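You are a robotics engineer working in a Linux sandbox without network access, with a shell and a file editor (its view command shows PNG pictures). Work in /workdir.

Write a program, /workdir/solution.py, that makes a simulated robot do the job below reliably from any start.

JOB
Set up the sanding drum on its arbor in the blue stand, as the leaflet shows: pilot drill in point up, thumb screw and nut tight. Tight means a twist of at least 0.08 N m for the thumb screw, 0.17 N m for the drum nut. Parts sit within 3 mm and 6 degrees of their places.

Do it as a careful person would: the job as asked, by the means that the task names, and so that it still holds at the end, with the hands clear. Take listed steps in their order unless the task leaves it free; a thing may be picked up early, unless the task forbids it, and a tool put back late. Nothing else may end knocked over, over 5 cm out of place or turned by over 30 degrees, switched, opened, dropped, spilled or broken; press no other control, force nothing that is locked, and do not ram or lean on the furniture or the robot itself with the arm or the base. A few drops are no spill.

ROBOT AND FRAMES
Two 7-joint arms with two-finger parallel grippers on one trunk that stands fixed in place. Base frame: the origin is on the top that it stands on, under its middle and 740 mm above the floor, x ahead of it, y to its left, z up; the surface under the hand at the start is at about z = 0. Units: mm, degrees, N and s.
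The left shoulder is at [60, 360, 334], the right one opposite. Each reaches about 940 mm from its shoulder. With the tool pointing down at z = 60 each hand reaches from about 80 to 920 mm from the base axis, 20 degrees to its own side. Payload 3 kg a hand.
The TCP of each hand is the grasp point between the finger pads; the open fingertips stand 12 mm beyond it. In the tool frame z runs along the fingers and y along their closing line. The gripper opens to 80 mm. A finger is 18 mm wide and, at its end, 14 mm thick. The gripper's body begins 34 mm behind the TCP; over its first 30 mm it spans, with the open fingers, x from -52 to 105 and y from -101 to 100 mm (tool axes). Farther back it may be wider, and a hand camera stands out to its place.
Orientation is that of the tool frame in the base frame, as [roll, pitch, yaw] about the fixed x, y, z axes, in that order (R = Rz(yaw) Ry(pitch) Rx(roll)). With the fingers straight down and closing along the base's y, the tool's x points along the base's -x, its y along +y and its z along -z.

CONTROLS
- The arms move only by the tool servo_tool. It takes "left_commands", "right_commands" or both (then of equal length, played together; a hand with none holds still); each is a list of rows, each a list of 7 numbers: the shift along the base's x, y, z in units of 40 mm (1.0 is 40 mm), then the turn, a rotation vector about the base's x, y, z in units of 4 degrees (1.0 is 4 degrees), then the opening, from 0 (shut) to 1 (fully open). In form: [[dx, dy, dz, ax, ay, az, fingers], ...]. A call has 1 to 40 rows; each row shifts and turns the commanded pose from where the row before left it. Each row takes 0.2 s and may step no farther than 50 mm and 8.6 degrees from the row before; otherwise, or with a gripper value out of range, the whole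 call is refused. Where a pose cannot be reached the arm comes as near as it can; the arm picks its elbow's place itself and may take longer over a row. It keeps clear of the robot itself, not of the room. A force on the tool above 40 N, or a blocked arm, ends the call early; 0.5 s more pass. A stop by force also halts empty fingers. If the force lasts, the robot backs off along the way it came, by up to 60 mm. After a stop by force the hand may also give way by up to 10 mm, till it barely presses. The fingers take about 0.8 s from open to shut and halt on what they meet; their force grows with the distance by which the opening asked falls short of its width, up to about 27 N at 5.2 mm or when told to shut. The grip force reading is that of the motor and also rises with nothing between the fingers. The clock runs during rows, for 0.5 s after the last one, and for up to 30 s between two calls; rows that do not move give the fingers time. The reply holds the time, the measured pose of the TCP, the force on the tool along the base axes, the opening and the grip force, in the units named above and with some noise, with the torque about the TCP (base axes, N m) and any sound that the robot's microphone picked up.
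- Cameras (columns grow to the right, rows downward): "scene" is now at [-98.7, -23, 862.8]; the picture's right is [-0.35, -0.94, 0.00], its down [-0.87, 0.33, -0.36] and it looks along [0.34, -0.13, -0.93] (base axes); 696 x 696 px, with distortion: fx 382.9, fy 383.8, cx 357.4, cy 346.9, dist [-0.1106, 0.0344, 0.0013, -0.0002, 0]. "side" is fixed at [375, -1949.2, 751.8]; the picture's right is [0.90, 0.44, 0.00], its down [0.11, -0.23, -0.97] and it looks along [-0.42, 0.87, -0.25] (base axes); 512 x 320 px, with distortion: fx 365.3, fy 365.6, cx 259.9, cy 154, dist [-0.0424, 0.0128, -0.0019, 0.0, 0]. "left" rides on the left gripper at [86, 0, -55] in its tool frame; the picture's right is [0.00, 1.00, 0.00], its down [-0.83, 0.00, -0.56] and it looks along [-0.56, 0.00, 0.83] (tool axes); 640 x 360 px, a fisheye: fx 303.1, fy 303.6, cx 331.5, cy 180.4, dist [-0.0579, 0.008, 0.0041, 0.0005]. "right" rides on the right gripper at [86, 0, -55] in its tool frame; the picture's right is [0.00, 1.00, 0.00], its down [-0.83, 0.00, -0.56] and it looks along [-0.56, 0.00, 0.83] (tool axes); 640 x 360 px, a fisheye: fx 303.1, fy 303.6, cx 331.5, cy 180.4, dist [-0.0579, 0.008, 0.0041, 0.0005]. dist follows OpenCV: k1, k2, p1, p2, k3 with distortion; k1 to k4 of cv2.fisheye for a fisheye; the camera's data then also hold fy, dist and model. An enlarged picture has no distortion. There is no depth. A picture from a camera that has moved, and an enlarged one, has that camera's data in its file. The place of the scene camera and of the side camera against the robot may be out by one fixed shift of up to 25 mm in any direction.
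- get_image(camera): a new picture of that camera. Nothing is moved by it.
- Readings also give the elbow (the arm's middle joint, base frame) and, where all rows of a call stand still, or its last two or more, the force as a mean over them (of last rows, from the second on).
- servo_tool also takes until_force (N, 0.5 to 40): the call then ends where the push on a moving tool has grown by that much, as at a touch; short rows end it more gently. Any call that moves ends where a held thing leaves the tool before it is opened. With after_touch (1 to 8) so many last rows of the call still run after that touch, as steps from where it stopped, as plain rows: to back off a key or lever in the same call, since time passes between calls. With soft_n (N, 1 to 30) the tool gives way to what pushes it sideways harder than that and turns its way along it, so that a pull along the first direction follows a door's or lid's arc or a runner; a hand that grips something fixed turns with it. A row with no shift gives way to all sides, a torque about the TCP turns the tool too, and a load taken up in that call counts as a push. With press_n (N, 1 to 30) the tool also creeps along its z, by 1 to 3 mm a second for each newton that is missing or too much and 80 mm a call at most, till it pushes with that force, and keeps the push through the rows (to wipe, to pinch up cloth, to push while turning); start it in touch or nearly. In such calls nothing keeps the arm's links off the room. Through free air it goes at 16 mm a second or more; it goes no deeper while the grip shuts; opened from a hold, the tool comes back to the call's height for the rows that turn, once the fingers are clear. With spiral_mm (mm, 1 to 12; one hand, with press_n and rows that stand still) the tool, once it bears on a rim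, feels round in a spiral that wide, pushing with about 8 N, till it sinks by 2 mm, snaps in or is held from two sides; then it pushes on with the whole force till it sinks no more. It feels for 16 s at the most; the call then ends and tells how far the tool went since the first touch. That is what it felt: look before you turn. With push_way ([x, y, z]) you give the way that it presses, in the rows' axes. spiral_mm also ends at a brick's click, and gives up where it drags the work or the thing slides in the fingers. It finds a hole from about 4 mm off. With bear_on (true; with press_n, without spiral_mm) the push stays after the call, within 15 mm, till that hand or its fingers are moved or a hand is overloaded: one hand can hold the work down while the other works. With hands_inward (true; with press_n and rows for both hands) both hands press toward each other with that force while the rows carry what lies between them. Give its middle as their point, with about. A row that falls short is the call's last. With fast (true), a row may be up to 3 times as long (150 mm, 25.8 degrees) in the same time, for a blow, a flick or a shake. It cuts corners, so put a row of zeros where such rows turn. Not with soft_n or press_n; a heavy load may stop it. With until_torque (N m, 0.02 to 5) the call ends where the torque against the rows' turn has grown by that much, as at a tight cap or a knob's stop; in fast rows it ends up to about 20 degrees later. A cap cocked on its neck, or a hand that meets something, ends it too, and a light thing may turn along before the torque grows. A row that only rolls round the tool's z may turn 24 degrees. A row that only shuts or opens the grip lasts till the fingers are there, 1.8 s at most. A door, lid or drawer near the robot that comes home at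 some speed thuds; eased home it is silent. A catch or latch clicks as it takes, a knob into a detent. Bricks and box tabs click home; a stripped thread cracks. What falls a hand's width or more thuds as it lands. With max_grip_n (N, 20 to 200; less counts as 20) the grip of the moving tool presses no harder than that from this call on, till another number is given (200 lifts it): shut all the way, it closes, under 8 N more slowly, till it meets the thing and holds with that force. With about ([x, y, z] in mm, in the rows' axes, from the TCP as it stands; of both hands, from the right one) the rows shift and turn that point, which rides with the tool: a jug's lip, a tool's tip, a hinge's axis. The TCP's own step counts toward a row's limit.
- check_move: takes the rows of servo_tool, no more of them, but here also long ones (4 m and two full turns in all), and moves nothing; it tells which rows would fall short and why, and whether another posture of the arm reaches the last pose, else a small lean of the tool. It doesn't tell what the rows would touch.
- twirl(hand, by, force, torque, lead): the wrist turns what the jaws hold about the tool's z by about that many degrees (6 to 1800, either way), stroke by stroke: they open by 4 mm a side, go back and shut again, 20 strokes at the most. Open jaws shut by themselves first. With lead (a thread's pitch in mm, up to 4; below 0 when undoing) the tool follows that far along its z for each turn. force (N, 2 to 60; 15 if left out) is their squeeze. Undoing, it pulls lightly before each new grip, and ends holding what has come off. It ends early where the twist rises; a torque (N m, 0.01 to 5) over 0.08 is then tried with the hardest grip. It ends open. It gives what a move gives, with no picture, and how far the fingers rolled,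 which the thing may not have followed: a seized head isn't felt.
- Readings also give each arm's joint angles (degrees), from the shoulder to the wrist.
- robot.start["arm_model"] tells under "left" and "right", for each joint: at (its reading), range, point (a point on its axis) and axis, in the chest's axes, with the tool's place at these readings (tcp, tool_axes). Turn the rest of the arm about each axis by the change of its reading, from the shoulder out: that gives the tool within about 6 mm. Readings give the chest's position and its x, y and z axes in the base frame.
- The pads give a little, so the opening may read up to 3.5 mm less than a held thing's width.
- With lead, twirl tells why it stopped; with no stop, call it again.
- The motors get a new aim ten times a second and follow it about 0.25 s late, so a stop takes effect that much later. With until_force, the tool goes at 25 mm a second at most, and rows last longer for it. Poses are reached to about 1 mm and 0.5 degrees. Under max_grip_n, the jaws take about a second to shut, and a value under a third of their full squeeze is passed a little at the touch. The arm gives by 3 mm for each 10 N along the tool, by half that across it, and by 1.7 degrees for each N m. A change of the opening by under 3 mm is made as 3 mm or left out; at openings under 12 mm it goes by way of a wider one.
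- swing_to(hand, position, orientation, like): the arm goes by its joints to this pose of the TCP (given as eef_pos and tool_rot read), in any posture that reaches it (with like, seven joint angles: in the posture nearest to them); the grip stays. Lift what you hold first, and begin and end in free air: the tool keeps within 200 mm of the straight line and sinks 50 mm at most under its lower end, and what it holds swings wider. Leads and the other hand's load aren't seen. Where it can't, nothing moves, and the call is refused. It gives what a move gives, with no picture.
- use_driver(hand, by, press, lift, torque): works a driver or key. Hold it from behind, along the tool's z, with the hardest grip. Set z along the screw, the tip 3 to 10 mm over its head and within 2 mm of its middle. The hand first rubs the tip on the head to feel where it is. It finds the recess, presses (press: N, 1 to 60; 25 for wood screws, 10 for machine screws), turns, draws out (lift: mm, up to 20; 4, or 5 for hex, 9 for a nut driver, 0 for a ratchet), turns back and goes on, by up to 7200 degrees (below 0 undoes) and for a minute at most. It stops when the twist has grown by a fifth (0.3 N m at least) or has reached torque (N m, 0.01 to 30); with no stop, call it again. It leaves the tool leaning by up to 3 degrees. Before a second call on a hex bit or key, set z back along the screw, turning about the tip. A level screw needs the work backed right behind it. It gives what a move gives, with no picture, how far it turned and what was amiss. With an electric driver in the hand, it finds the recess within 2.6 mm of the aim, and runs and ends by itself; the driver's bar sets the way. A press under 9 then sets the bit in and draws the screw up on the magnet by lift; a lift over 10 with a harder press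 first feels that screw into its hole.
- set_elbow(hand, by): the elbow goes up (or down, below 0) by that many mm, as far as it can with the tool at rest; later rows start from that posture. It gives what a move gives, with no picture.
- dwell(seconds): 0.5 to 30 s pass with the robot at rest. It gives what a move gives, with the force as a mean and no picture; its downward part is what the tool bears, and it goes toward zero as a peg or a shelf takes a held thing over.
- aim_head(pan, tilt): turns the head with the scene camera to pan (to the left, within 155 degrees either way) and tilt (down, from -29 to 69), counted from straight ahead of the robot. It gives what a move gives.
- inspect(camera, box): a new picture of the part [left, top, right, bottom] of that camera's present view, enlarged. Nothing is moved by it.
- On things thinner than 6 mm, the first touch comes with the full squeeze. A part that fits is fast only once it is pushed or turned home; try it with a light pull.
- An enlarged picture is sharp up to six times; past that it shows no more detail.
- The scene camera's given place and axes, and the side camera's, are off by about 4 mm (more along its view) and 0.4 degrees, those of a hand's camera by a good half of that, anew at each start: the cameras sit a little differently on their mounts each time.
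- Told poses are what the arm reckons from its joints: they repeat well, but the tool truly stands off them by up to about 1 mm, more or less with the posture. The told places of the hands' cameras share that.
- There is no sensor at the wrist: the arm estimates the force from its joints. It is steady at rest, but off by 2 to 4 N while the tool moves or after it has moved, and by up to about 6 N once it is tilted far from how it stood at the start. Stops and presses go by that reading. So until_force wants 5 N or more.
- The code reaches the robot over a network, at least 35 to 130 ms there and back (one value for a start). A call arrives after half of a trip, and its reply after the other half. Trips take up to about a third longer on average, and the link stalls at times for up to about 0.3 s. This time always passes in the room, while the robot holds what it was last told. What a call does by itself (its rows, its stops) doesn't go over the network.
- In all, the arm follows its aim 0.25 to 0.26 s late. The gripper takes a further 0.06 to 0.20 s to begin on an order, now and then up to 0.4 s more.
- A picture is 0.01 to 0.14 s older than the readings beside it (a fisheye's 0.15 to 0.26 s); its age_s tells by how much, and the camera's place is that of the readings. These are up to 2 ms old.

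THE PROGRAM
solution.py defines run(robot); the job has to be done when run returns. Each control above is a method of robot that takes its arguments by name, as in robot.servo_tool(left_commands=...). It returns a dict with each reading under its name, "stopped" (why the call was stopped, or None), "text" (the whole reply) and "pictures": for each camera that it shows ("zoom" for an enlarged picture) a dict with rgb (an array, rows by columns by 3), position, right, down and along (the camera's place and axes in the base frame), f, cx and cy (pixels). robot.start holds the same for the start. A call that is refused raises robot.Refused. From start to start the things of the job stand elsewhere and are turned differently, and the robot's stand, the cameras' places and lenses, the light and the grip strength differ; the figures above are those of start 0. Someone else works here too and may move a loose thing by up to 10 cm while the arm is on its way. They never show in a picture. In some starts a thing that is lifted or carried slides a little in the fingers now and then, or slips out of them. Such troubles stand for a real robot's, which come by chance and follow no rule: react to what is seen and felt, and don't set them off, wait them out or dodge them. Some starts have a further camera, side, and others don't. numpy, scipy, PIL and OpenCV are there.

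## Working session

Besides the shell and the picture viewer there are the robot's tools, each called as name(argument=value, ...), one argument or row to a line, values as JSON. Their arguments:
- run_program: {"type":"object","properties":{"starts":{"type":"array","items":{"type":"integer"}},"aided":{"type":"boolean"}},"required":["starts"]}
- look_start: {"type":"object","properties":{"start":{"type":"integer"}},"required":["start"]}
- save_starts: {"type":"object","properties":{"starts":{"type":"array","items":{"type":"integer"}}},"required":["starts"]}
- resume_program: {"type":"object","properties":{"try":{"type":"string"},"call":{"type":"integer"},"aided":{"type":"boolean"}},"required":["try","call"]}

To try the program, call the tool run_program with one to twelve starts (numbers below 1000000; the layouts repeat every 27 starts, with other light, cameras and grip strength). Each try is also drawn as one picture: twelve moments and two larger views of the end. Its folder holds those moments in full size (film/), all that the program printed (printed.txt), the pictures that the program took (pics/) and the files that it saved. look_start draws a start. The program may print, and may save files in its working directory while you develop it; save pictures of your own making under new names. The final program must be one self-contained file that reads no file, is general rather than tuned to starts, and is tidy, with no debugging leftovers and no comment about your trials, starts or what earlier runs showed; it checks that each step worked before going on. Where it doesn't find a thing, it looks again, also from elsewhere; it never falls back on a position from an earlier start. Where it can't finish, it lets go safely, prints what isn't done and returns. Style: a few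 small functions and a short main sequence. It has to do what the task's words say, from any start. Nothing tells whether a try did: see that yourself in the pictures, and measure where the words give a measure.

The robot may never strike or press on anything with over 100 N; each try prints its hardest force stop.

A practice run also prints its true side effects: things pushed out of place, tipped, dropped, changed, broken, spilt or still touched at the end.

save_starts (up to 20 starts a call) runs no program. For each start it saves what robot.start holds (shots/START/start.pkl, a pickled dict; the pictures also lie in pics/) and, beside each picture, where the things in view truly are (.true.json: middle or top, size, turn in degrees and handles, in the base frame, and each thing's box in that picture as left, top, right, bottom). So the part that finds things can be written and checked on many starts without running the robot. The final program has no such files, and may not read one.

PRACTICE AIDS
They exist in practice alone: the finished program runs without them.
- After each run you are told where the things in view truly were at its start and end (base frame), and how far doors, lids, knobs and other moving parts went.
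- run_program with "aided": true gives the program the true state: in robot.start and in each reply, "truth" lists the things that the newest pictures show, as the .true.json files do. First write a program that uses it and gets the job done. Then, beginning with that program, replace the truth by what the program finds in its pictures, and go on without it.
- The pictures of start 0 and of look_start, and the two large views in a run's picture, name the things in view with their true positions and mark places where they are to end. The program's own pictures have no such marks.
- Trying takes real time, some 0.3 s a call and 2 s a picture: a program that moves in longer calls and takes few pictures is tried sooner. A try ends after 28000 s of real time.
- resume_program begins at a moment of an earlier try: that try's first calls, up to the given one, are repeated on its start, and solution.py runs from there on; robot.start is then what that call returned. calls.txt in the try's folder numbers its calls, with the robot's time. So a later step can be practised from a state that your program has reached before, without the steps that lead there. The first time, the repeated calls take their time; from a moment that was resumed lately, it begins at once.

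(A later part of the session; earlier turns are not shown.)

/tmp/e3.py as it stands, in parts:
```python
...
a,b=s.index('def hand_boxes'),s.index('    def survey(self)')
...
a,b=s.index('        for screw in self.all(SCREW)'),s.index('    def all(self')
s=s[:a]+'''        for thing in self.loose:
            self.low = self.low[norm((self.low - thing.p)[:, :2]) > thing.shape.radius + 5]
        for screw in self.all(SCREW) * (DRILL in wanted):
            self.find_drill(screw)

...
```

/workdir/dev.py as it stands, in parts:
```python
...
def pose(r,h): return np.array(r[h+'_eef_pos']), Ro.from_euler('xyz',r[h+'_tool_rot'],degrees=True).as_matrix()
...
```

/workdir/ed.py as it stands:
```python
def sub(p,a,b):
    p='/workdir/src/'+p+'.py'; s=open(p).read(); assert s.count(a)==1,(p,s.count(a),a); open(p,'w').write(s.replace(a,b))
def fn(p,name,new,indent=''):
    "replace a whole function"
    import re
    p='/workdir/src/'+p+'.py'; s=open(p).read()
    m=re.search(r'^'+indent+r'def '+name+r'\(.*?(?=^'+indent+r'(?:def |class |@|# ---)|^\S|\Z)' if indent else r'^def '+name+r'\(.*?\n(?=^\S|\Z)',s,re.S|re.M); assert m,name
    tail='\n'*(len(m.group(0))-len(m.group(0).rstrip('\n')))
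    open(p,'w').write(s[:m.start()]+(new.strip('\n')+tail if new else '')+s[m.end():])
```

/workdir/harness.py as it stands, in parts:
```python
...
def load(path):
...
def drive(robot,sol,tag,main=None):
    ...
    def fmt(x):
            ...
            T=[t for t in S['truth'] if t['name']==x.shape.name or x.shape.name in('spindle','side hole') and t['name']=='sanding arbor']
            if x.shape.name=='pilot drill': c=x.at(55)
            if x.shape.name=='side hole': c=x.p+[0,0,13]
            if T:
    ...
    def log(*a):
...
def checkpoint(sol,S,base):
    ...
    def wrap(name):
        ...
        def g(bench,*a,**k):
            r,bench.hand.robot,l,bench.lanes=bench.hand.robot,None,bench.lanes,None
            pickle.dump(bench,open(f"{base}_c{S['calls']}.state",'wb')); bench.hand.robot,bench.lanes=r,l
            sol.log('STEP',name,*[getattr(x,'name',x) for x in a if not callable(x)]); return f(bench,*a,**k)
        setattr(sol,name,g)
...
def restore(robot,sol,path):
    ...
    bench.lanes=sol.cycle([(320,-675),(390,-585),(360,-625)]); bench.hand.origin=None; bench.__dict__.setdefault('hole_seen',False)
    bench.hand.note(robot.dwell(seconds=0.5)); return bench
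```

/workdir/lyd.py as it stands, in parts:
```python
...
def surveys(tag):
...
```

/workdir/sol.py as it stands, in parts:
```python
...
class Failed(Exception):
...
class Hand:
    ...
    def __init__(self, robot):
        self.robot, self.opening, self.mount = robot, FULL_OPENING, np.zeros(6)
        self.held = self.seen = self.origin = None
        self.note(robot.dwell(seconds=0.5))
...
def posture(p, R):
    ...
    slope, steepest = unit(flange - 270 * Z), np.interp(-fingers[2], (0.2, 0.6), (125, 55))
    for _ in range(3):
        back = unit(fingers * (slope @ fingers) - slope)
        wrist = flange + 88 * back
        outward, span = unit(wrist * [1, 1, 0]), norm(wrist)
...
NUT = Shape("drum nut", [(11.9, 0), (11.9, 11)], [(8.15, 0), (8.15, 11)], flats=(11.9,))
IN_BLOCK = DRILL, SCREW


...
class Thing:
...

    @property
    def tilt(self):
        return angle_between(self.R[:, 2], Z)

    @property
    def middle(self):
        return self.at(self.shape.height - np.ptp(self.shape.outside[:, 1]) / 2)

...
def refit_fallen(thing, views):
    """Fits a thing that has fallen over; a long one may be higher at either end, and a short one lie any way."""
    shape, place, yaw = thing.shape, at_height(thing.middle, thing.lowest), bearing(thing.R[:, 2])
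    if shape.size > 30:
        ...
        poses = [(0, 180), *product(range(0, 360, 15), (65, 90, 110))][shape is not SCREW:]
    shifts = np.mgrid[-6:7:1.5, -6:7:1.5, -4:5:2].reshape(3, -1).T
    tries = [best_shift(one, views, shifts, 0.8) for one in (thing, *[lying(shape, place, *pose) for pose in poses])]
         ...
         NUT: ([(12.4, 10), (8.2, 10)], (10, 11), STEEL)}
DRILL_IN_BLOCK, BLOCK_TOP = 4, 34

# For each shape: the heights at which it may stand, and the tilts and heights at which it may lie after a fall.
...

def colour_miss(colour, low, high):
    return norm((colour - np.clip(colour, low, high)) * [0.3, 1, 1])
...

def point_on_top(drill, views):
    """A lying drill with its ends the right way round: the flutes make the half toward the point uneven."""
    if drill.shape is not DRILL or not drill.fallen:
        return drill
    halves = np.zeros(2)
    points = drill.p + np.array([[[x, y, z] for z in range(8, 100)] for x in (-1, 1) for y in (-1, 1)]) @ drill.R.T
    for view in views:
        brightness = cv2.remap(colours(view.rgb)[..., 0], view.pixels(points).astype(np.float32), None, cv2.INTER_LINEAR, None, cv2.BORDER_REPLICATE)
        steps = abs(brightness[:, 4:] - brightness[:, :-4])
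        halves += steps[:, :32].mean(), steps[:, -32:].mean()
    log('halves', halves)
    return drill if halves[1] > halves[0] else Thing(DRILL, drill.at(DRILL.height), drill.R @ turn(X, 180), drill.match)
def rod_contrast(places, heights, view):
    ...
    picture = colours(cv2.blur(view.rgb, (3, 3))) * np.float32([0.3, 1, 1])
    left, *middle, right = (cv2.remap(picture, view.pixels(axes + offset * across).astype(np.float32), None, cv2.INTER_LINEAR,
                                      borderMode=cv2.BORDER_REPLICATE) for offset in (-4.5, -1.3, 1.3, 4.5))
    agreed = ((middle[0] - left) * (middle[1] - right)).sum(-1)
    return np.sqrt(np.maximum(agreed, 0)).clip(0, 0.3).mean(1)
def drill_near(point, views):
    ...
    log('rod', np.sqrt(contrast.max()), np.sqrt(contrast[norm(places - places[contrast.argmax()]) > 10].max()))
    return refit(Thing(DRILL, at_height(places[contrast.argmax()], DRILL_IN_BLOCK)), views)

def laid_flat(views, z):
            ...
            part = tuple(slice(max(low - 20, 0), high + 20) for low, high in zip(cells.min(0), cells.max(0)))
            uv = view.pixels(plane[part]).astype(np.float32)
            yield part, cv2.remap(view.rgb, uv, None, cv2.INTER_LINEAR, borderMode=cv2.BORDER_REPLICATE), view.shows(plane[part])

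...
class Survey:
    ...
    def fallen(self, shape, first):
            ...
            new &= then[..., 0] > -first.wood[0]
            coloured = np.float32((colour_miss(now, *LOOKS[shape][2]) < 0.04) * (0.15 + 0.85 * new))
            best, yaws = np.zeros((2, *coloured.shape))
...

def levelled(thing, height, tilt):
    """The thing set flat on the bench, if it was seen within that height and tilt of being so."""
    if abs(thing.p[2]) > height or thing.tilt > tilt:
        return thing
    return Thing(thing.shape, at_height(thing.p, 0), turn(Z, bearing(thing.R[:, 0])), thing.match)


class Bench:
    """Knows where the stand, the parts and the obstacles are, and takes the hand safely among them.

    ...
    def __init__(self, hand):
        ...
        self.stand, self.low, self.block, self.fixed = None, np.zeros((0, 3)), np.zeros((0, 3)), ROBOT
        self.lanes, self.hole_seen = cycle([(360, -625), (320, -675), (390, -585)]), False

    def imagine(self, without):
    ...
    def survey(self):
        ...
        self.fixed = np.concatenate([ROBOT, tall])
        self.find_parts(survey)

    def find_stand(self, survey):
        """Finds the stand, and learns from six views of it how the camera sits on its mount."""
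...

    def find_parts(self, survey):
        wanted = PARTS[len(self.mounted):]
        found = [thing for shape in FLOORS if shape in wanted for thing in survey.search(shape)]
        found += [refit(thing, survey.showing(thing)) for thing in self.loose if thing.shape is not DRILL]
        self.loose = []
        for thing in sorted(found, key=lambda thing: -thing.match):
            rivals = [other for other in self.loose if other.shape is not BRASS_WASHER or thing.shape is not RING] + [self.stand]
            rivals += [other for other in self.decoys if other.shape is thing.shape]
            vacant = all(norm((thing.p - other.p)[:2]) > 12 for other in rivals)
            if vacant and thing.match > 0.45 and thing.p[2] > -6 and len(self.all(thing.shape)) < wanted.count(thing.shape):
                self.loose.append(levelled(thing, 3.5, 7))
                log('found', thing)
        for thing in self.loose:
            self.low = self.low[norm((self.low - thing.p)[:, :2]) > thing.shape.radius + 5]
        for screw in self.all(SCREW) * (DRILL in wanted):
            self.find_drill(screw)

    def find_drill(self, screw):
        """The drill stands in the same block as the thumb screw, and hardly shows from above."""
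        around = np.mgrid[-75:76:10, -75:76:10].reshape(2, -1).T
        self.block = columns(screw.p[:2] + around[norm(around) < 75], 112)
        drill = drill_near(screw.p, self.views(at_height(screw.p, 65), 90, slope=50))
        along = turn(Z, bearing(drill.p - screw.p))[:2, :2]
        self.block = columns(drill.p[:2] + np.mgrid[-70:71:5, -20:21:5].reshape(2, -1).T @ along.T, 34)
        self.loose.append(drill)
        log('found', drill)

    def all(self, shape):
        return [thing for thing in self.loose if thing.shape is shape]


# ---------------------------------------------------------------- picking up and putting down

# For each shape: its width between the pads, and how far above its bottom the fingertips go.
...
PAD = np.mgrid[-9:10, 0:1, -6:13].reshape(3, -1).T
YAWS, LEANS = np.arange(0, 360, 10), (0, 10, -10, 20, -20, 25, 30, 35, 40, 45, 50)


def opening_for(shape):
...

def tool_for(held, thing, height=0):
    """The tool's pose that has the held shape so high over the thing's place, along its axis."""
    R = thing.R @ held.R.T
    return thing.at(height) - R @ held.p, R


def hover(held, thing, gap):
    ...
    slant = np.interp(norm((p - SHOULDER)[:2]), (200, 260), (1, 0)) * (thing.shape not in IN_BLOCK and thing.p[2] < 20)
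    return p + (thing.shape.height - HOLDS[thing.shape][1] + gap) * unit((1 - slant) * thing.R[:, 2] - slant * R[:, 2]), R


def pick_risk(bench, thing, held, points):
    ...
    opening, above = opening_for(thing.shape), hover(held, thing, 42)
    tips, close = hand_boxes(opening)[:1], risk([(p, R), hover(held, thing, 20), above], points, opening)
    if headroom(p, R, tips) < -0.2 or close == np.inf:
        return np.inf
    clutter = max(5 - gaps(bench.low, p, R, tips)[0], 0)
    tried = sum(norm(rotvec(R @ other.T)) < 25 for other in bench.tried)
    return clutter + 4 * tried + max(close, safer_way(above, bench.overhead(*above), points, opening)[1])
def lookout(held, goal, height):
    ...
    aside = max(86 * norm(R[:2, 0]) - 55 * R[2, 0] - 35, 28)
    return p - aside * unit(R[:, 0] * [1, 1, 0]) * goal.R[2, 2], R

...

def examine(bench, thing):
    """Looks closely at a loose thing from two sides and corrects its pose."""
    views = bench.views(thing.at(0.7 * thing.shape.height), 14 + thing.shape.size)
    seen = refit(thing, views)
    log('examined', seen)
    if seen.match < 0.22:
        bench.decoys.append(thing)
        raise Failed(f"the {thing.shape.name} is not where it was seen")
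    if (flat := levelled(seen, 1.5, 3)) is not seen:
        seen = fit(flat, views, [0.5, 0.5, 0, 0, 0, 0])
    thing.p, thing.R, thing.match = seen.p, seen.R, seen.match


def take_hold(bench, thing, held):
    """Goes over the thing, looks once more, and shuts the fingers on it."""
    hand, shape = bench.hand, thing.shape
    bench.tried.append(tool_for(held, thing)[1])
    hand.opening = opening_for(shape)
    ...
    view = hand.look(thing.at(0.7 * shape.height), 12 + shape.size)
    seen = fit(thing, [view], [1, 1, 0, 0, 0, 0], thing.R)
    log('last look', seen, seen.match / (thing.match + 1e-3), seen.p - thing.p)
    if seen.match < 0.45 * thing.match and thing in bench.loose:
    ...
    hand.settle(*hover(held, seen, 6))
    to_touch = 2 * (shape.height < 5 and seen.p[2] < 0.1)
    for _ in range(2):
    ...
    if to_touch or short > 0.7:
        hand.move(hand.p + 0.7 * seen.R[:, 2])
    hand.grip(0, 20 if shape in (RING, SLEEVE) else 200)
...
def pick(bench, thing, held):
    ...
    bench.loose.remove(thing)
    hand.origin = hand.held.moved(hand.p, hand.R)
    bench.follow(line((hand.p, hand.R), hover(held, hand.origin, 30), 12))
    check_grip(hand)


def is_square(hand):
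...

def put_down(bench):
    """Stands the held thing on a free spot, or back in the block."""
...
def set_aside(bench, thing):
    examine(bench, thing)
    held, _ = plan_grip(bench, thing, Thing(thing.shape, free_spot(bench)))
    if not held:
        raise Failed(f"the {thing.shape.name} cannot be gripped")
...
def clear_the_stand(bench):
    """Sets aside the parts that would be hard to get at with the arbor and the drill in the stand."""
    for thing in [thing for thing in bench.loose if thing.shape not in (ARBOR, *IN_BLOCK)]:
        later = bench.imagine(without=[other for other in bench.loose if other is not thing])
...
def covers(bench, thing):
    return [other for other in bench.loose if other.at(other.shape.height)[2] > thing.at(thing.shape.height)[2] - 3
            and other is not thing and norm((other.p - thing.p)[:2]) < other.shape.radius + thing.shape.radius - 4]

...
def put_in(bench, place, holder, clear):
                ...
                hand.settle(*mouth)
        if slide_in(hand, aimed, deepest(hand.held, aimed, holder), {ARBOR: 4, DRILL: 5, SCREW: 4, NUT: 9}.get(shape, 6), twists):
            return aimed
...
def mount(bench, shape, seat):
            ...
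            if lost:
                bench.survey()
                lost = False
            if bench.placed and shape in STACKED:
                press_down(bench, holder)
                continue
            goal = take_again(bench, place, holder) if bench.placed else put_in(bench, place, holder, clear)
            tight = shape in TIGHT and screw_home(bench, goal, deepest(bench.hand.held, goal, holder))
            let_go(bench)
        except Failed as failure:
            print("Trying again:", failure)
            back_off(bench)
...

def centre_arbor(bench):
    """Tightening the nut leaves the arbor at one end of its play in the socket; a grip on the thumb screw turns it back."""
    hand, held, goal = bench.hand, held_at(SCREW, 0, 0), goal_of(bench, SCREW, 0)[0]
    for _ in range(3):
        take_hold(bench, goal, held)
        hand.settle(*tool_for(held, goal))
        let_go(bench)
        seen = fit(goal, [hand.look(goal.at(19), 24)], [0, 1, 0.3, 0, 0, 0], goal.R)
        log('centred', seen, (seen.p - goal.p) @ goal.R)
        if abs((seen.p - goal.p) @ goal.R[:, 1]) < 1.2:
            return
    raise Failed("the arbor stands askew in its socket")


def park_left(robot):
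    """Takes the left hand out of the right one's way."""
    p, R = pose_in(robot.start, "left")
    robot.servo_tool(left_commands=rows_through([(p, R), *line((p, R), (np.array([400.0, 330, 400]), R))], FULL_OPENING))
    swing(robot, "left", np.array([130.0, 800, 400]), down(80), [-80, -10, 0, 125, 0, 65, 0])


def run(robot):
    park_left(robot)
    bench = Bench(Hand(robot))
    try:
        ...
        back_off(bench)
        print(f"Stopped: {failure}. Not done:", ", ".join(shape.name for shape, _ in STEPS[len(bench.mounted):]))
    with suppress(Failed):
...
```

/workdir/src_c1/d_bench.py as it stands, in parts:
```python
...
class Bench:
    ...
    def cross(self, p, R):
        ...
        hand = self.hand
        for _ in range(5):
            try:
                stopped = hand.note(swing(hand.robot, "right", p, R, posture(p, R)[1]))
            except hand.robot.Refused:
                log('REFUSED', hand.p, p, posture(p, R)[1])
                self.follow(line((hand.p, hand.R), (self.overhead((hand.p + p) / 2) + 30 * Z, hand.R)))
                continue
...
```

```bash
cd /workdir && cat > /tmp/e.py <<'EOF'
from ed import *
# ---- shapes
sub('b_shapes','''    @property
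    def body(self):''','''    @property
    def up(self):
        """The way in which it is lifted from its place."""
        return Z if self.fallen else self.R[:, 2]

    @property
    def body(self):''')
sub('b_shapes','''    shape, place, yaw = thing.shape, at_height(thing.middle, thing.lowest), bearing(thing.R[:, 2])''',
'''    shape, place, yaw = thing.shape, at_height(thing.middle, BLOCK_TOP * (thing.lowest > 22)), bearing(thing.R[:, 2])''')
sub('b_shapes','-6:7:1.5, -4:5:2]','-6:7:1.5, 0:9:2]')
sub('b_shapes','''IN_BLOCK = DRILL, SCREW
''','''IN_BLOCK, BLOCK_TOP, DRILL_IN_BLOCK = (DRILL, SCREW), 34, 4
''')
sub('c_survey','''DRILL_IN_BLOCK, BLOCK_TOP = 4, 34
''','')
sub('c_survey','(0.15 + 0.85 * new)','(0.1 + 0.9 * new)')
fn('c_survey','point_on_top','''
def point_on_top(drill, views):
    """A lying drill with its ends the right way round: the flutes make the half toward the point uneven."""
    points, halves = drill.p + np.mgrid[-1:2:2, -1:2:2, 8:100].reshape(3, 4, -1).transpose(1, 2, 0) @ drill.R.T, np.zeros(2)
    for view in views:
        brightness = sample(colours(view.rgb)[..., 0], view.pixels(points))
        steps = abs(brightness[:, 4:] - brightness[:, :-4])
        halves += steps[:, :32].mean(), steps[:, -32:].mean()
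    log('halves', halves)
    return drill if halves[1] > halves[0] else Thing(DRILL, drill.at(DRILL.height), drill.R @ turn(X, 180), drill.match)
''')
sub('c_survey','''def colour_miss(''','''def sample(picture, pixels):
    return cv2.remap(picture, pixels.astype(np.float32), None, cv2.INTER_LINEAR, borderMode=cv2.BORDER_REPLICATE)


def colour_miss(''')
sub('c_survey','''    left, *middle, right = (cv2.remap(picture, view.pixels(axes + offset * across).astype(np.float32), None, cv2.INTER_LINEAR,
                                      borderMode=cv2.BORDER_REPLICATE) for offset in (-4.5, -1.3, 1.3, 4.5))
''','''    left, *middle, right = (sample(picture, view.pixels(axes + offset * across)) for offset in (-4.5, -1.3, 1.3, 4.5))
''')
sub('c_survey','''            uv = view.pixels(plane[part]).astype(np.float32)
            yield part, cv2.remap(view.rgb, uv, None, cv2.INTER_LINEAR, borderMode=cv2.BORDER_REPLICATE), view.shows(plane[part])''',
'''            yield part, sample(view.rgb, view.pixels(plane[part])), view.shows(plane[part])''')
sub('c_survey','''    return refit(Thing(DRILL, at_height(places[contrast.argmax()], DRILL_IN_BLOCK)), views)''',
'''    drill = refit(Thing(DRILL, at_height(places[contrast.argmax()], DRILL_IN_BLOCK)), views)
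    return Thing(DRILL, drill.p, drill.R, 2.4 * np.sqrt(contrast.max()))''')
# ---- bench
fn('d_bench','levelled','''
def levelled(thing, height, tilt):
    """The thing set flat on the bench, if it was seen within that height and tilt of being so."""
    if thing.fallen and abs(thing.lowest) < height and abs(thing.tilt - 90) < tilt:
        return lying(thing.shape, at_height(thing.middle, 0), bearing(thing.R[:, 2]), 90, thing.match)
    if abs(thing.p[2]) < height and thing.tilt < tilt:
        return Thing(thing.shape, at_height(thing.p, 0), turn(Z, bearing(thing.R[:, 0])), thing.match)
    return thing
''')
sub('d_bench','''        self.lanes, self.hole_seen = cycle([(360, -625), (320, -675), (390, -585)]), False
''','''        self.lanes, self.first_survey, self.homes, self.hole_seen = cycle([(360, -625), (320, -675), (390, -585)]), None, {}, False
''')
sub('d_bench','''        self.find_parts(survey)
''','''        self.find_parts(survey)
        self.first_survey = self.first_survey or survey
''')
fn('d_bench','find_parts','''
    def find_parts(self, survey):
        found = [refit(thing, survey.showing(thing)) for thing in self.loose if thing.shape is not DRILL]
        self.loose = []
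        self.adopt([thing for shape in FLOORS if self.lacks(shape) for thing in survey.search(shape)] + found)
        for screw in self.all(SCREW) * self.lacks(DRILL):
            self.find_drill(screw)
        for shape in filter(self.lacks, RESTS if self.first_survey else ()):
            guesses = list(filter(self.is_likely, survey.fallen(shape, self.first_survey)))
            self.adopt(survey.rated(thing for thing in guesses if thing.match > 0.6 * guesses[0].match))

    def is_likely(self, thing):
        """Whether a part could be there: round the stand and off the leaflets, and if it has fallen, on the bench or the block."""
        to_fixed, to_block = (norm((points - thing.middle)[:, :2]).min(initial=99) for points in (self.fixed, self.block))
        rests = not thing.fallen or to_fixed > 12 and (thing.lowest < 22 or to_block < 5)
        return rests and thing.p[2] > -6 and (abs(thing.middle - self.stand.p) < 430).all()

    def adopt(self, found):
        """Takes the best of the things found for the parts that are lacking."""
        for thing in sorted(filter(self.is_likely, found), key=lambda thing: -thing.match):
            rivals = [other for other in self.loose if other.shape is not BRASS_WASHER or thing.shape is not RING] + [self.stand]
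            rivals = rivals * (not thing.fallen) + [one for one in self.decoys if (one.shape, one.fallen) == (thing.shape, thing.fallen)]
            vacant = all(norm((thing.middle - other.middle)[:2]) > 12 for other in rivals)
            if vacant and thing.match > (0.3 if thing.fallen else 0.45) and self.lacks(thing.shape):
                self.loose.append(levelled(thing, 3.5, 7))
                for height in range(0, int(thing.shape.height) if thing.fallen else 1, 4):
                    self.low = self.low[norm((self.low - thing.at(height))[:, :2]) > thing.shape.radius + 5]
                log('found', thing)
''','    ')
fn('d_bench','find_drill','''
    def find_drill(self, screw):
        """The drill stands in the same block as the thumb screw, and hardly shows from above."""
        around = np.mgrid[-75:76:10, -75:76:10].reshape(2, -1).T
        self.block = self.block if self.homes else columns(screw.p[:2] + around[norm(around) < 75], 112)
        wary = self.imagine(without=())
        wary.block = columns(screw.p[:2] + around[norm(around) < 75], 112)
        self.adopt([drill_near(screw.p, wary.views(at_height(screw.p, 65), 90, slope=50))])
        for drill in self.all(DRILL):
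            along = turn(Z, bearing(drill.p - screw.p))[:2, :2]
            self.block = columns(drill.p[:2] + np.mgrid[-70:71:5, -20:21:5].reshape(2, -1).T @ along.T, BLOCK_TOP)
            self.homes = self.homes or {DRILL: drill.p, SCREW: screw.p}

    def lacks(self, shape):
        return len(self.all(shape)) < PARTS[len(self.mounted):].count(shape)
''','    ')
sub('d_bench','''        around = np.mgrid[-75:76:10, -75:76:10].reshape(2, -1).T
        self.block = self.block if self.homes else columns(screw.p[:2] + around[norm(around) < 75], 112)
        wary = self.imagine(without=())
''','''        around, wary = np.mgrid[-75:76:10, -75:76:10].reshape(2, -1).T, self.imagine(without=())
''')
# ---- handling
sub('a_base','self.held = self.seen = self.origin = None','self.held = self.seen = None')
sub('e_handling','''def tool_for(held, thing, height=0):
    """The tool's pose that has the held shape so high over the thing's place, along its axis."""
    R = thing.R @ held.R.T
    return thing.at(height) - R @ held.p, R
''','''def held_across(thing, yaw, lean):
    """A fallen thing in the tool's frame, when the fingers come at its middle with that yaw and lean."""
    R, middle = down(yaw, lean), thing.middle + 4 * thing.R[:, 2] * (thing.shape is ARBOR)
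    pad = PAD @ R.T
    lift = max(max(1.05 * thing.lowest, 0) + 0.4 - pad[:, 2].min(), middle[2] - pad[:, 2].mean())
    touching = pad[abs(pad[:, 2] + lift - middle[2]) < 4]
    return thing.within(at_height(middle - touching.mean(0), lift), R)


def tool_for(held, thing, height=0):
    """The tool's pose that has the held shape so high over the thing's place."""
    R = thing.R @ held.R.T
    return thing.p + height * thing.up - R @ held.p, R
''')
sub('e_handling','''    return p + (thing.shape.height - HOLDS[thing.shape][1] + gap) * unit((1 - slant) * thing.R[:, 2] - slant * R[:, 2]), R
''','''    depth = 2 * thing.shape.radius if thing.fallen else thing.shape.height - HOLDS[thing.shape][1]
    return p + (depth + gap) * unit((1 - slant) * thing.up - slant * R[:, 2]), R
''')
sub('e_handling','''    tips, close = hand_boxes(opening)[:1], risk([(p, R), hover(held, thing, 20), above], points, opening)
    if headroom(p, R, tips) < -0.2 or close == np.inf:
        return np.inf
    clutter = max(5 - gaps(bench.low, p, R, tips)[0], 0)
''','''    boxes, close = hand_boxes(opening), risk([(p, R), hover(held, thing, 20), above], points, opening)
    if headroom(p, R, boxes[:1]) < -0.2 or close == np.inf:
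        return np.inf
    clutter = np.maximum(5 - gaps(bench.low, p, R, boxes), 0) @ [1, 0, 3, 3, 3]
''')
sub('e_handling','''    return p - aside * unit(R[:, 0] * [1, 1, 0]) * goal.R[2, 2], R''','''    return p - aside * np.cross(goal.R[:, 2], R[:, 1]) * goal.R[2, 2], R''')
sub('e_handling','''def examine(bench, thing):''','''def laying_lean(held):
    """The hand's lean for laying a thing down, a long one flat and a short one upright, and how many degrees then lack."""
    lean, tilt = bearing([-held.R[2, 2], held.R[0, 2]]), RESTING_TILT.get(held.shape, 0)
    wishes = wrap(lean + np.array([-tilt, tilt]), 360 if tilt else 180)
    leans = np.clip(wishes, TIPPING[0], TIPPING[-1])
    return min(zip(leans, abs(wishes - leans)), key=lambda choice: choice[1])


def plan_rescue(bench, thing):
    """The hold on a fallen thing with which the hand can best stand it up again, or at least turn it that way; or None."""
    points, others, goal = bench.obstacles(without=[thing]), bench.imagine(without=[thing]), spot_for(bench, thing.shape)
    best = None, np.inf
    for yaw, lean in product(YAWS if thing.tilt > 150 else bearing(thing.R[:, 2]) + np.array([0, 180]), TIPPING):
        held = held_across(thing, yaw, lean)
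        cost = pick_risk(bench, thing, held, points) + laying_lean(held)[1]
        if cost < best[1] and thing.shape in RESTING_TILT:
            cost += min(place_risks(others, held, goal).min(), 50)
        best = min(best, (held, cost), key=lambda choice: choice[1])
    log('rescue', thing.shape.name, best[1], best[0] and bearing([-best[0].R[2, 2], best[0].R[0, 2]]))
    return best[0]


def examine(bench, thing):''')
sub('e_handling','''30, 35, 40, 45, 50)
''','''30, 35, 40, 45, 50)
TIPPING, RESTING_TILT = range(-25, 46, 5), {ARBOR: 82, DRILL: 90, SCREW: 90}
''')
fn('e_handling','examine','''
def examine(bench, thing):
    """Looks closely at a loose thing from two sides and corrects its pose."""
    views = bench.views(thing.at((0.5 if thing.fallen else 0.7) * thing.shape.height), 14 + thing.body.size)
    seen = refit(thing, views)
    log('examined', seen)
    if seen.match < 0.22:
        bench.decoys.append(thing)
        raise Failed(f"the {thing.shape.name} is not where it was seen")
    if (flat := levelled(seen, 1.5, 3)) is not seen:
        seen = fit(flat, views, [0.5, 0.5, 0, 0, 0, 0.5 * seen.fallen])
    if seen.shape is DRILL and seen.fallen:
        seen = point_on_top(seen, views)
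    thing.p, thing.R, thing.match = seen.p, seen.R, seen.match
''')
sub('e_handling','''[1, 1, 0, 0, 0, 0], thing.R)
    log('last look\'''','''[1, 1, 0, 0, 0, 0], np.eye(3) if thing.fallen else thing.R)
    log('last look\'''')
sub('e_handling','to_touch = 2 * (shape.height < 5 and seen.p[2] < 0.1)','to_touch = 2 * (seen.middle[2] < 3.1)')
sub('e_handling','hand.move(hand.p + 0.7 * seen.R[:, 2])','hand.move(hand.p + 0.7 * seen.up)')
sub('e_handling','''    hand.origin = hand.held.moved(hand.p, hand.R)
    bench.follow(line((hand.p, hand.R), hover(held, hand.origin, 30), 12))
''','''    origin = hand.held.moved(hand.p, hand.R)
    if thing.shape in IN_BLOCK and not thing.fallen:
        bench.homes[thing.shape] = origin.p
    bench.follow(line((hand.p, hand.R), hover(held, origin, 30), 12))
''')
fn('e_handling','put_down','''
def spot_for(bench, shape):
    return Thing(shape, bench.homes[shape] if shape in IN_BLOCK else free_spot(bench))


def lay_down(bench):
    """Lays the held thing on a free spot, with its top toward the arm, from where it is easiest to pick up."""
    hand, spot, points, opening = bench.hand, free_spot(bench), bench.obstacles(), opening_for(bench.hand.held.shape)
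    choices = []
    for R in (down(yaw, laying_lean(hand.held)[0]) for yaw in YAWS):
        thing = hand.held.moved(np.zeros(3), R)
        p = spot - at_height(thing.middle, min(thing.lowest, headroom(0 * Z, R, hand_boxes(opening)[:1]) - 1))
        cost = risk([(p, R), (p + 45 * Z, R)], points, opening) + angle_between(thing.R[:, 2], SHOULDER - spot) / 20
        choices.append((cost + 3 * max(5 - gaps(bench.low, p, R, hand_boxes(opening)).min(), 0), p, R))
    _, p, R = min(choices, key=lambda choice: choice[0])
    bench.go(p + 45 * Z, R)
    hand.move(p + 15 * Z, R, step=15)
    hand.feel_to(p, R)
    check_grip(hand)
    thing = hand.held.moved(hand.p, hand.R)
    let_go(bench)
    bench.loose.append(lying(thing.shape, spot, bearing(thing.R[:, 2]), RESTING_TILT.get(thing.shape, 0)))
    log('laid down', thing)


def put_down(bench):
    """Stands the held thing on a free spot, or back in the block; where that does not work, lays it down."""
    hand, in_block = bench.hand, bench.hand.held.shape in IN_BLOCK
    goal = spot_for(bench, hand.held.shape)
    risks = place_risks(bench, hand.held, goal) + 0.1 * (YAWS > 0)
    if risks.min() < np.inf:
        goal = goal.spun(YAWS[risks.argmin()])
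        bench.go(*tool_for(hand.held, goal, 45))
        check_hold(hand)
        hand.settle(*tool_for(hand.held, goal, BLOCK_TOP + 6 - goal.p[2] if in_block else 15))
        if slide_in(hand, goal, -3, 10 if in_block else 20):
            let_go(bench)
            bench.loose.append(goal)
            log('put down', goal)
            return
        hand.move(*tool_for(hand.held, goal, 45), step=15)
    lay_down(bench)
''')
sub('e_handling','''    held, _ = plan_grip(bench, thing, Thing(thing.shape, free_spot(bench)))
''','''    held = plan_rescue(bench, thing) if thing.fallen else plan_grip(bench, thing, spot_for(bench, thing.shape))[0]
''')
# ---- steps
sub('f_steps','''            and other is not thing and norm(''','''            and other is not thing and not thing.fallen and norm(''')
sub('f_steps','''    for _ in range(3):
        thing = choose(bench, goal)
''','''    for _ in range(5):
        thing = choose(bench, goal)
        if thing.fallen:
            set_aside(bench, thing)
            continue
''')
sub('f_steps','{ARBOR: 4, DRILL: 5, SCREW: 4, NUT: 9}','{ARBOR: 8, DRILL: 12, SCREW: 4, NUT: 9}')
fn('f_steps','centre_arbor','''
def centre_arbor(bench):
    """Tightening the nut leaves the arbor at one end of its play in the socket; a grip on the thumb screw turns it back."""
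    hand, held, goal = bench.hand, held_at(SCREW, 0, 0), goal_of(bench, SCREW, 0)[0]
    take_hold(bench, goal, held)
    hand.settle(*tool_for(held, goal))
    let_go(bench)
    seen = fit(goal, [hand.look(goal.at(19), 24)], [0, 1, 0.3, 0, 0, 0], goal.R)
    log('centred', seen, (seen.p - goal.p) @ goal.R)
    if abs((seen.p - goal.p) @ goal.R[:, 1]) > 1.2:
        raise Failed("the arbor stands askew in its socket")


def insist(step, bench):
    """Does a step, and tries it anew after a mishap."""
    for tries_left in (3, 2, 1, 0):
        try:
            return step(bench)
        except Failed as failure:
            if not tries_left:
                raise
            print("Trying again:", failure)
            back_off(bench)
''')
sub('f_steps','''    """Sets aside the parts that would be hard to get at with the arbor and the drill in the stand."""
''','''    """Finds the parts, and sets aside those that would be hard to get at with the arbor and the drill in the stand."""
    bench.survey()
''')
sub('f_steps','''        bench.survey()
        for _ in range(4):
            try:
                clear_the_stand(bench)
                break
            except Failed as failure:
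                print("Trying again:", failure)
                back_off(bench)
                bench.survey()
''','''        insist(clear_the_stand, bench)
''')
sub('f_steps','''        centre_arbor(bench)
        print(''','''        insist(centre_arbor, bench)
        print(''')
sub('f_steps','''        print(f"Stopped: {failure}. Not done:", ", ".join(shape.name for shape, _ in STEPS[len(bench.mounted):]))''',
'''        print(f"Stopped: {failure}. Not done:", ", ".join(shape.name for shape in PARTS[len(bench.mounted):]) or "centring the arbor")''')
sub('e_handling','''    hand, shape = bench.hand, thing.shape
    bench.tried.append''','''    hand, shape = bench.hand, thing.shape
    bench.tried.append''')
EOF
PYTHONPATH=. python3 /tmp/e.py; python3 - <<'EOF'
import re
s=open('/workdir/harness.py').read()
s=s.replace('''            pickle.dump(bench,open(f"{base}_c{S['calls']}.state",'wb')); bench.hand.robot,bench.lanes=r,l''',
'''            fs,bench.first_survey=bench.first_survey,None
            pickle.dump(bench,open(f"{base}_c{S['calls']}.state",'wb')); bench.hand.robot,bench.lanes,bench.first_survey=r,l,fs''')
s=s.replace('''    bench.hand.note(robot.dwell(seconds=0.5)); return bench''','''    bench.__dict__.setdefault('homes',{}); bench.first_survey=first_survey(sol,path,bench.hand.mount)
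    bench.hand.note(robot.dwell(seconds=0.5)); return bench
def first_survey(sol,path,mount):
    base=path.rsplit('_c',1)[0]; V=[]
    if os.path.exists(base+'.first'): base=open(base+'.first').read()
    with open(base+'.pkl','rb') as f:
        while len(V)<12:
            r=pickle.load(f)
            if r[0]=='view':
                d=r[1]; v=sol.View.__new__(sol.View); v.__dict__.update(d); v.rgb=np.ascontiguousarray(cv2.imdecode(d['rgb'],1)[...,::-1]); v.fields={}; v.correct(mount); V.append(v)
    first_survey.base=base
    return sol.Survey(V)''')
s=s.replace('''            sol.log('STEP',name,''','''            if hasattr(first_survey,'base'): open(base+'.first','w').write(first_survey.base)
            sol.log('STEP',name,''')
s=s.replace("if x.shape.name=='pilot drill': c=x.at(55)","if x.shape.name=='pilot drill': c=x.at(55)\n            if x.tilt>45: s+=f' y{sol.bearing(x.R[:,2]):.0f}'")
open('/workdir/harness.py','w').write(s)
EOF
grep -n "rod" logs/d2_*.txt logs/c3_*.txt | cut -c1-60 | head -30; grep -n "found <\(drill\|screw\)" logs/d2_5.txt | cut -c1-120
```

```text
logs/d2_0.txt:12:81s c43 v19 rod 0.30 0.09
logs/d2_0.txt:71:364s c201 v58 rod 0.07 0.07
logs/d2_0.txt:84:415s c223 v72 rod 0.09 0.07
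logs/d2_12.txt:12:80s c43 v19 rod 0.30 0.09
logs/d2_12.txt:72:364s c206 v57 rod 0.10 0.08
logs/d2_15.txt:12:79s c43 v19 rod 0.29 0.09
logs/d2_15.txt:66:334s c187 v57 rod 0.08 0.07
logs/d2_15.txt:79:382s c209 v71 rod 0.08 0.06
logs/d2_2.txt:12:80s c43 v19 rod 0.30 0.10
logs/d2_2.txt:66:356s c192 v57 rod 0.08 0.07
logs/d2_2.txt:79:407s c214 v71 rod 0.07 0.07
logs/d2_5.txt:12:78s c43 v19 rod 0.30 0.10
logs/d2_5.txt:64:327s c189 v57 rod 0.07 0.07
logs/d2_5.txt:75:373s c211 v71 rod 0.07 0.06
logs/d2_8.txt:12:82s c43 v19 rod 0.30 0.10
logs/d2_8.txt:64:351s c187 v57 rod 0.08 0.04
logs/c3_10.txt:12:86s c45 v19 rod 0.30 0.11
logs/c3_13.txt:12:89s c45 v19 rod 0.26 0.21
logs/c3_3.txt:12:86s c45 v19 rod 0.27 0.20
logs/c3_4.txt:12:78s c43 v19 rod 0.30 0.09
logs/c3_6.txt:12:87s c45 v19 rod 0.26 0.17
logs/c3_7.txt:12:86s c45 v19 rod 0.29 0.11
logs/c3_7.txt:35:173s c90 v37 rod 0.30 0.10
logs/c3_7.txt:66:277s c137 v57 rod 0.30 0.10
logs/c3_7.txt:87:357s c183 v77 rod 0.30 0.10
5:45s c39 v17 found <screw [305.4  10.   22. ] t0.4 m0.88 err[0.4 0.1 0. ] T(t0 y90)>
13:78s c43 v19 found <drill [305.   59.3   4. ] t0.5 m0.45 err[ 0.2 -0.2  0. ] T(t0 y90)>
62:293s c183 v55 found <screw [283.2 242.7  22. ] t0.8 m0.58 err[ 39.2 218.8  25. ] T(t90 y100)>
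65:327s c189 v57 found <drill [335.9 243.3   4.5] t5.6 m0.05 err[281.1 134.5  56.2] T(t90 y94)>
74:343s c207 v69 found <screw [288.2 236.9  22. ] t1.8 m0.45 err[ 44.2 213.3  25. ] T(t90 y100)>
76:373s c211 v71 found <drill [337.8 241.2   4.5] t5.3 m0.05 err[283.5 132.4  56.2] T(t90 y94)>
```

```bash
cd /workdir && cat > /tmp/e.py <<'EOF'
from ed import *
fn('d_bench','is_likely','''
    def is_likely(self, thing):
        """Whether a part could be there: near its place in the block, or round the stand; a fallen one on the bench or the block."""
        to_fixed, to_block = (norm((points - thing.middle)[:, :2]).min(initial=99) for points in (self.fixed, self.block))
        if thing.fallen:
            fits = to_fixed > 12 and (thing.lowest < 22 or to_block < 5)
        else:
            fits = thing.p[2] > -6 and norm(thing.p - self.homes.get(thing.shape, thing.p)) < 110
        return fits and (abs(thing.middle - self.stand.p) < 430).all()
''','    ')
EOF
PYTHONPATH=. python3 /tmp/e.py; cat > /tmp/t.py <<'EOF'
import sys; sys.path.insert(0,'/workdir')
from lyd import *
import sol
for L in map(int,sys.argv[1:]):
    b,S=surveys(f'd2_{L}'); b.first_survey=Survey(S[0]); b.homes={t.shape:t.p for t in b.loose if t.shape in IN_BLOCK}
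    b.find_drill=lambda s:print('find_drill',s.p); s=Survey(S[1]); b.low,_=s.obstacles(b.stand.p[0]+110); t0=time.time()
    b.find_parts(s); print(L,f'{time.time()-t0:.0f}s',[(t.shape.name.split()[-1],round(t.tilt)) for t in b.loose])
    sol.log=lambda *a:print('   ',*a) if a[0]=='rescue' else 0
    pickle.dump((b.loose,b.low),open(f'/tmp/fl_{L}.pkl','wb'))
    for t in b.loose:
        if t.fallen:
            if t.shape is DRILL: u=point_on_top(t,s.showing(t)); t.p,t.R=u.p,u.R
            print('  ',t.shape.name,t.middle.round(),round(t.tilt),round(bearing(t.R[:,2])),round(t.lowest,1)); t0=time.time(); plan_rescue(b,t)
EOF
(python3 /tmp/t.py 0 2 5 > o1.txt 2>&1 &  sleep 2; python3 /tmp/t.py 8 12 15 > o2.txt 2>&1; wait); cat o1.txt o2.txt | sed 's/  */ /g; s/\.\([] ]\)/\1/g; s/np.float64//g;s/array//g' | tr -d "'" ; grep "dropped thumb" logs/d2_*.txt | cut -c1-50
```

```text
0 77s [(washer, 0), (washer, 0), (sleeve, 0), (nut, 15), (ring, 0), (arbor, 0), (ring, 0), (ring, 0), (drill, 90), (screw, 176)]
 pilot drill [222 57 3] 90 -22 0.0
 rescue pilot drill 54.6118103265273 84.99999999999999
 thumb screw [233 96 4] 176 124 -1.4
 rescue thumb screw 84.9773702520402 165.4430640878573
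find_drill [304.55 115.84 22 ]
2 58s [(washer, 0), (washer, 0), (sleeve, 0), (ring, 0), (ring, 0), (nut, 8), (arbor, 0), (ring, 0), (screw, 0), (drill, 90)]
 pilot drill [172 -72 3] 90 -116 -0.0
 rescue pilot drill 50.0 105.00000000000001
5 98s [(washer, 1), (washer, 0), (ring, 0), (ring, 0), (ring, 8), (sleeve, 0), (arbor, 90), (drill, 90), (screw, 53), (nut, 112)]
 sanding arbor [315 -52 17] 90 -7 0.0
 rescue sanding arbor 56.57927298190293 99.99999999999999
 pilot drill [ 54 105 3] 90 -176 0.0
 rescue pilot drill 53.88845265061804 129.99999999999997
 thumb screw [248 25 9] 53 -4 -5.1
 rescue thumb screw 50.0 67.88601052146385
 drum nut [145 48 17] 112 0 4.1
 rescue drum nut 41.09991547275229 116.62754803748565
8 104s [(washer, 20), (washer, 0), (sleeve, 0), (nut, 20), (ring, 0), (ring, 0), (arbor, 81), (drill, 90), (screw, 67), (ring, 62)]
 sanding arbor [ 81 -41 16] 81 -94 -2.8
 rescue sanding arbor inf None
 pilot drill [162 -20 3] 90 85 0.0
 rescue pilot drill inf None
 thumb screw [250 51 10] 67 -34 -0.5
 rescue thumb screw 54.09805999730134 67.21117802632803
 rubber ring [ 87 -59 25] 62 174 6.1
 rescue rubber ring inf None
find_drill [256.87 165.21 22 ]
12 80s [(washer, 0), (washer, 1), (sleeve, 0), (ring, 0), (ring, 0), (ring, 20), (screw, 0), (arbor, 82), (drill, 90), (nut, 115)]
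 sanding arbor [116 77 18] 82 96 -0.5
 rescue sanding arbor inf None
 pilot drill [119 -33 3] 90 7 0.0
 rescue pilot drill 5.312812887826562 70.0
 drum nut [106 89 14] 115 6 0.6
 rescue drum nut inf None
find_drill [303.47 115.33 22 ]
15 54s [(washer, 0), (washer, 2), (ring, 0), (sleeve, 0), (ring, 0), (ring, 0), (nut, 17), (arbor, 0), (screw, 0), (drill, 90)]
 pilot drill [216 76 3] 90 -55 -0.0
 rescue pilot drill inf None
logs/d2_0.txt:312s c175 v44 dropped thumb screw [2
logs/d2_12.txt:310s c180 v43 dropped thumb screw [
logs/d2_15.txt:282s c161 v43 dropped thumb screw [
logs/d2_2.txt:310s c170 v43 dropped thumb screw [2
logs/d2_5.txt:275s c163 v43 dropped thumb screw [2
logs/d2_8.txt:298s c161 v43 dropped thumb screw [2
```

```bash
cd /workdir && cat > /tmp/t.py <<'EOF'
import sys; sys.path.insert(0,'/workdir')
from lyd import *
import sol
def slack(P,p,R,o):
    B=hand_boxes(o); g=gaps(P,p,R,B)+[8,8,0,0,0]; w,f,j=posture(p,R); r=np.r_[g,headroom(p,R,B[2:])+5,arm_gap(P,p,R,w,f)]
    return min(r.min()-8.5,(170.5-j[3])*3,j[3]-48,j[5]-8,140-abs(j[4]),(145-abs(j[6]+45))),r.round().astype(int).tolist(),np.round(j[3:]).astype(int).tolist()
for name in ('d2_0_c43','d2_5_c43','c3_3','c3_7','c3_13','c3_10'):
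    if name[0]=='c': name=sorted(glob.glob(f'/workdir/logs/{name}_c*.state'),key=lambda f:int(re.findall(r'_c(\d+)',f)[-1]))[0].split('/')[-1][:-6]
    b=state(name); b.homes={t.shape:t.p for t in b.loose if t.shape in IN_BLOCK}; b.loose=[t for t in b.loose if t.shape not in(ARBOR,DRILL)]
    for sh in (DRILL,SCREW):
        if sh is SCREW: b.loose=[t for t in b.loose if t.shape is not SCREW]
        goal=spot_for(b,sh); P=b.obstacles(); out=[]
        for lean in (-25,-20,-10,0):
            held=held_across(lying(sh,np.array([300,0,0.]),180,90),0,lean); n=(place_risks(b,held,goal)<99).sum()
            best=max(slack(P,*tool_for(held,goal.spun(y)),opening_for(sh)) for y in YAWS)
            out.append(f"{90+lean}:{n}"+(f" {best[1:]}" if lean==-25 or lean==-10 else ''))
        print(name[:5],sh.name[-5:],goal.p[:2].round(),*out)
EOF
python3 /tmp/t.py | sed 's/, /,/g'
```

```text
d2_0_ drill [305.  60.] 65:10 ([19,26,19,29,37,34,97],[121,-62,74,-23]) 70:5 80:2 ([21,23,11,27,27,19,72],[121,-74,85,-18]) 90:0
d2_0_ screw [305.  10.] 65:0 ([8,12,20,27,39,19,125],[153,-140,62,-3]) 70:0 80:0 ([8,10,14,21,39,3,90],[152,-44,84,4]) 90:0
d2_5_ drill [305.  59.] 65:13 ([19,26,29,40,19,34,77],[95,32,96,20]) 70:11 80:2 ([21,23,11,11,12,19,25],[75,29,118,20]) 90:0
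d2_5_ screw [305.  10.] 65:0 ([8,12,26,33,23,19,91],[109,36,87,18]) 70:0 80:0 ([8,10,13,20,81,3,102],[156,-29,87,4]) 90:0
c3_3_ drill [ 304. -139.] 65:10 ([19,26,31,42,56,34,111],[123,18,86,8]) 70:9 80:4 ([21,23,28,36,40,19,60],[116,25,99,9]) 90:1
c3_3_ screw [ 306. -190.] 65:0 ([8,12,26,33,27,19,104],[130,20,81,6]) 70:0 80:0 ([8,8,21,28,15,3,51],[120,20,96,6]) 90:0
c3_7_ drill [206.  10.] 65:11 ([19,26,29,42,43,34,86],[119,36,84,16]) 70:9 80:1 ([21,23,11,15,15,19,44],[104,31,103,14]) 90:0
c3_7_ screw [206. -39.] 65:0 ([8,12,26,33,22,19,98],[131,41,77,12]) 70:0 80:0 ([8,10,7,20,18,3,90],[163,-53,90,13]) 90:0
c3_13 drill [ 304. -140.] 65:9 ([19,26,29,42,85,34,71],[123,18,86,8]) 70:5 80:3 ([21,23,30,37,39,19,20],[116,25,99,9]) 90:1
c3_13 screw [ 305. -190.] 65:0 ([8,12,11,30,43,19,62],[128,14,83,5]) 70:0 80:0 ([8,8,14,28,32,3,85],[165,-73,85,17]) 90:0
c3_10 drill [205. 109.] 65:11 ([19,24,29,33,24,34,99],[115,56,78,24]) 70:8 80:0 ([21,23,11,28,44,19,13],[111,-62,91,-22]) 90:0
c3_10 screw [204.  60.] 65:0 ([8,12,25,33,24,19,92],[117,47,81,19]) 70:0 80:0 ([8,10,0,21,0,3,106],[147,-64,80,0]) 90:0
```

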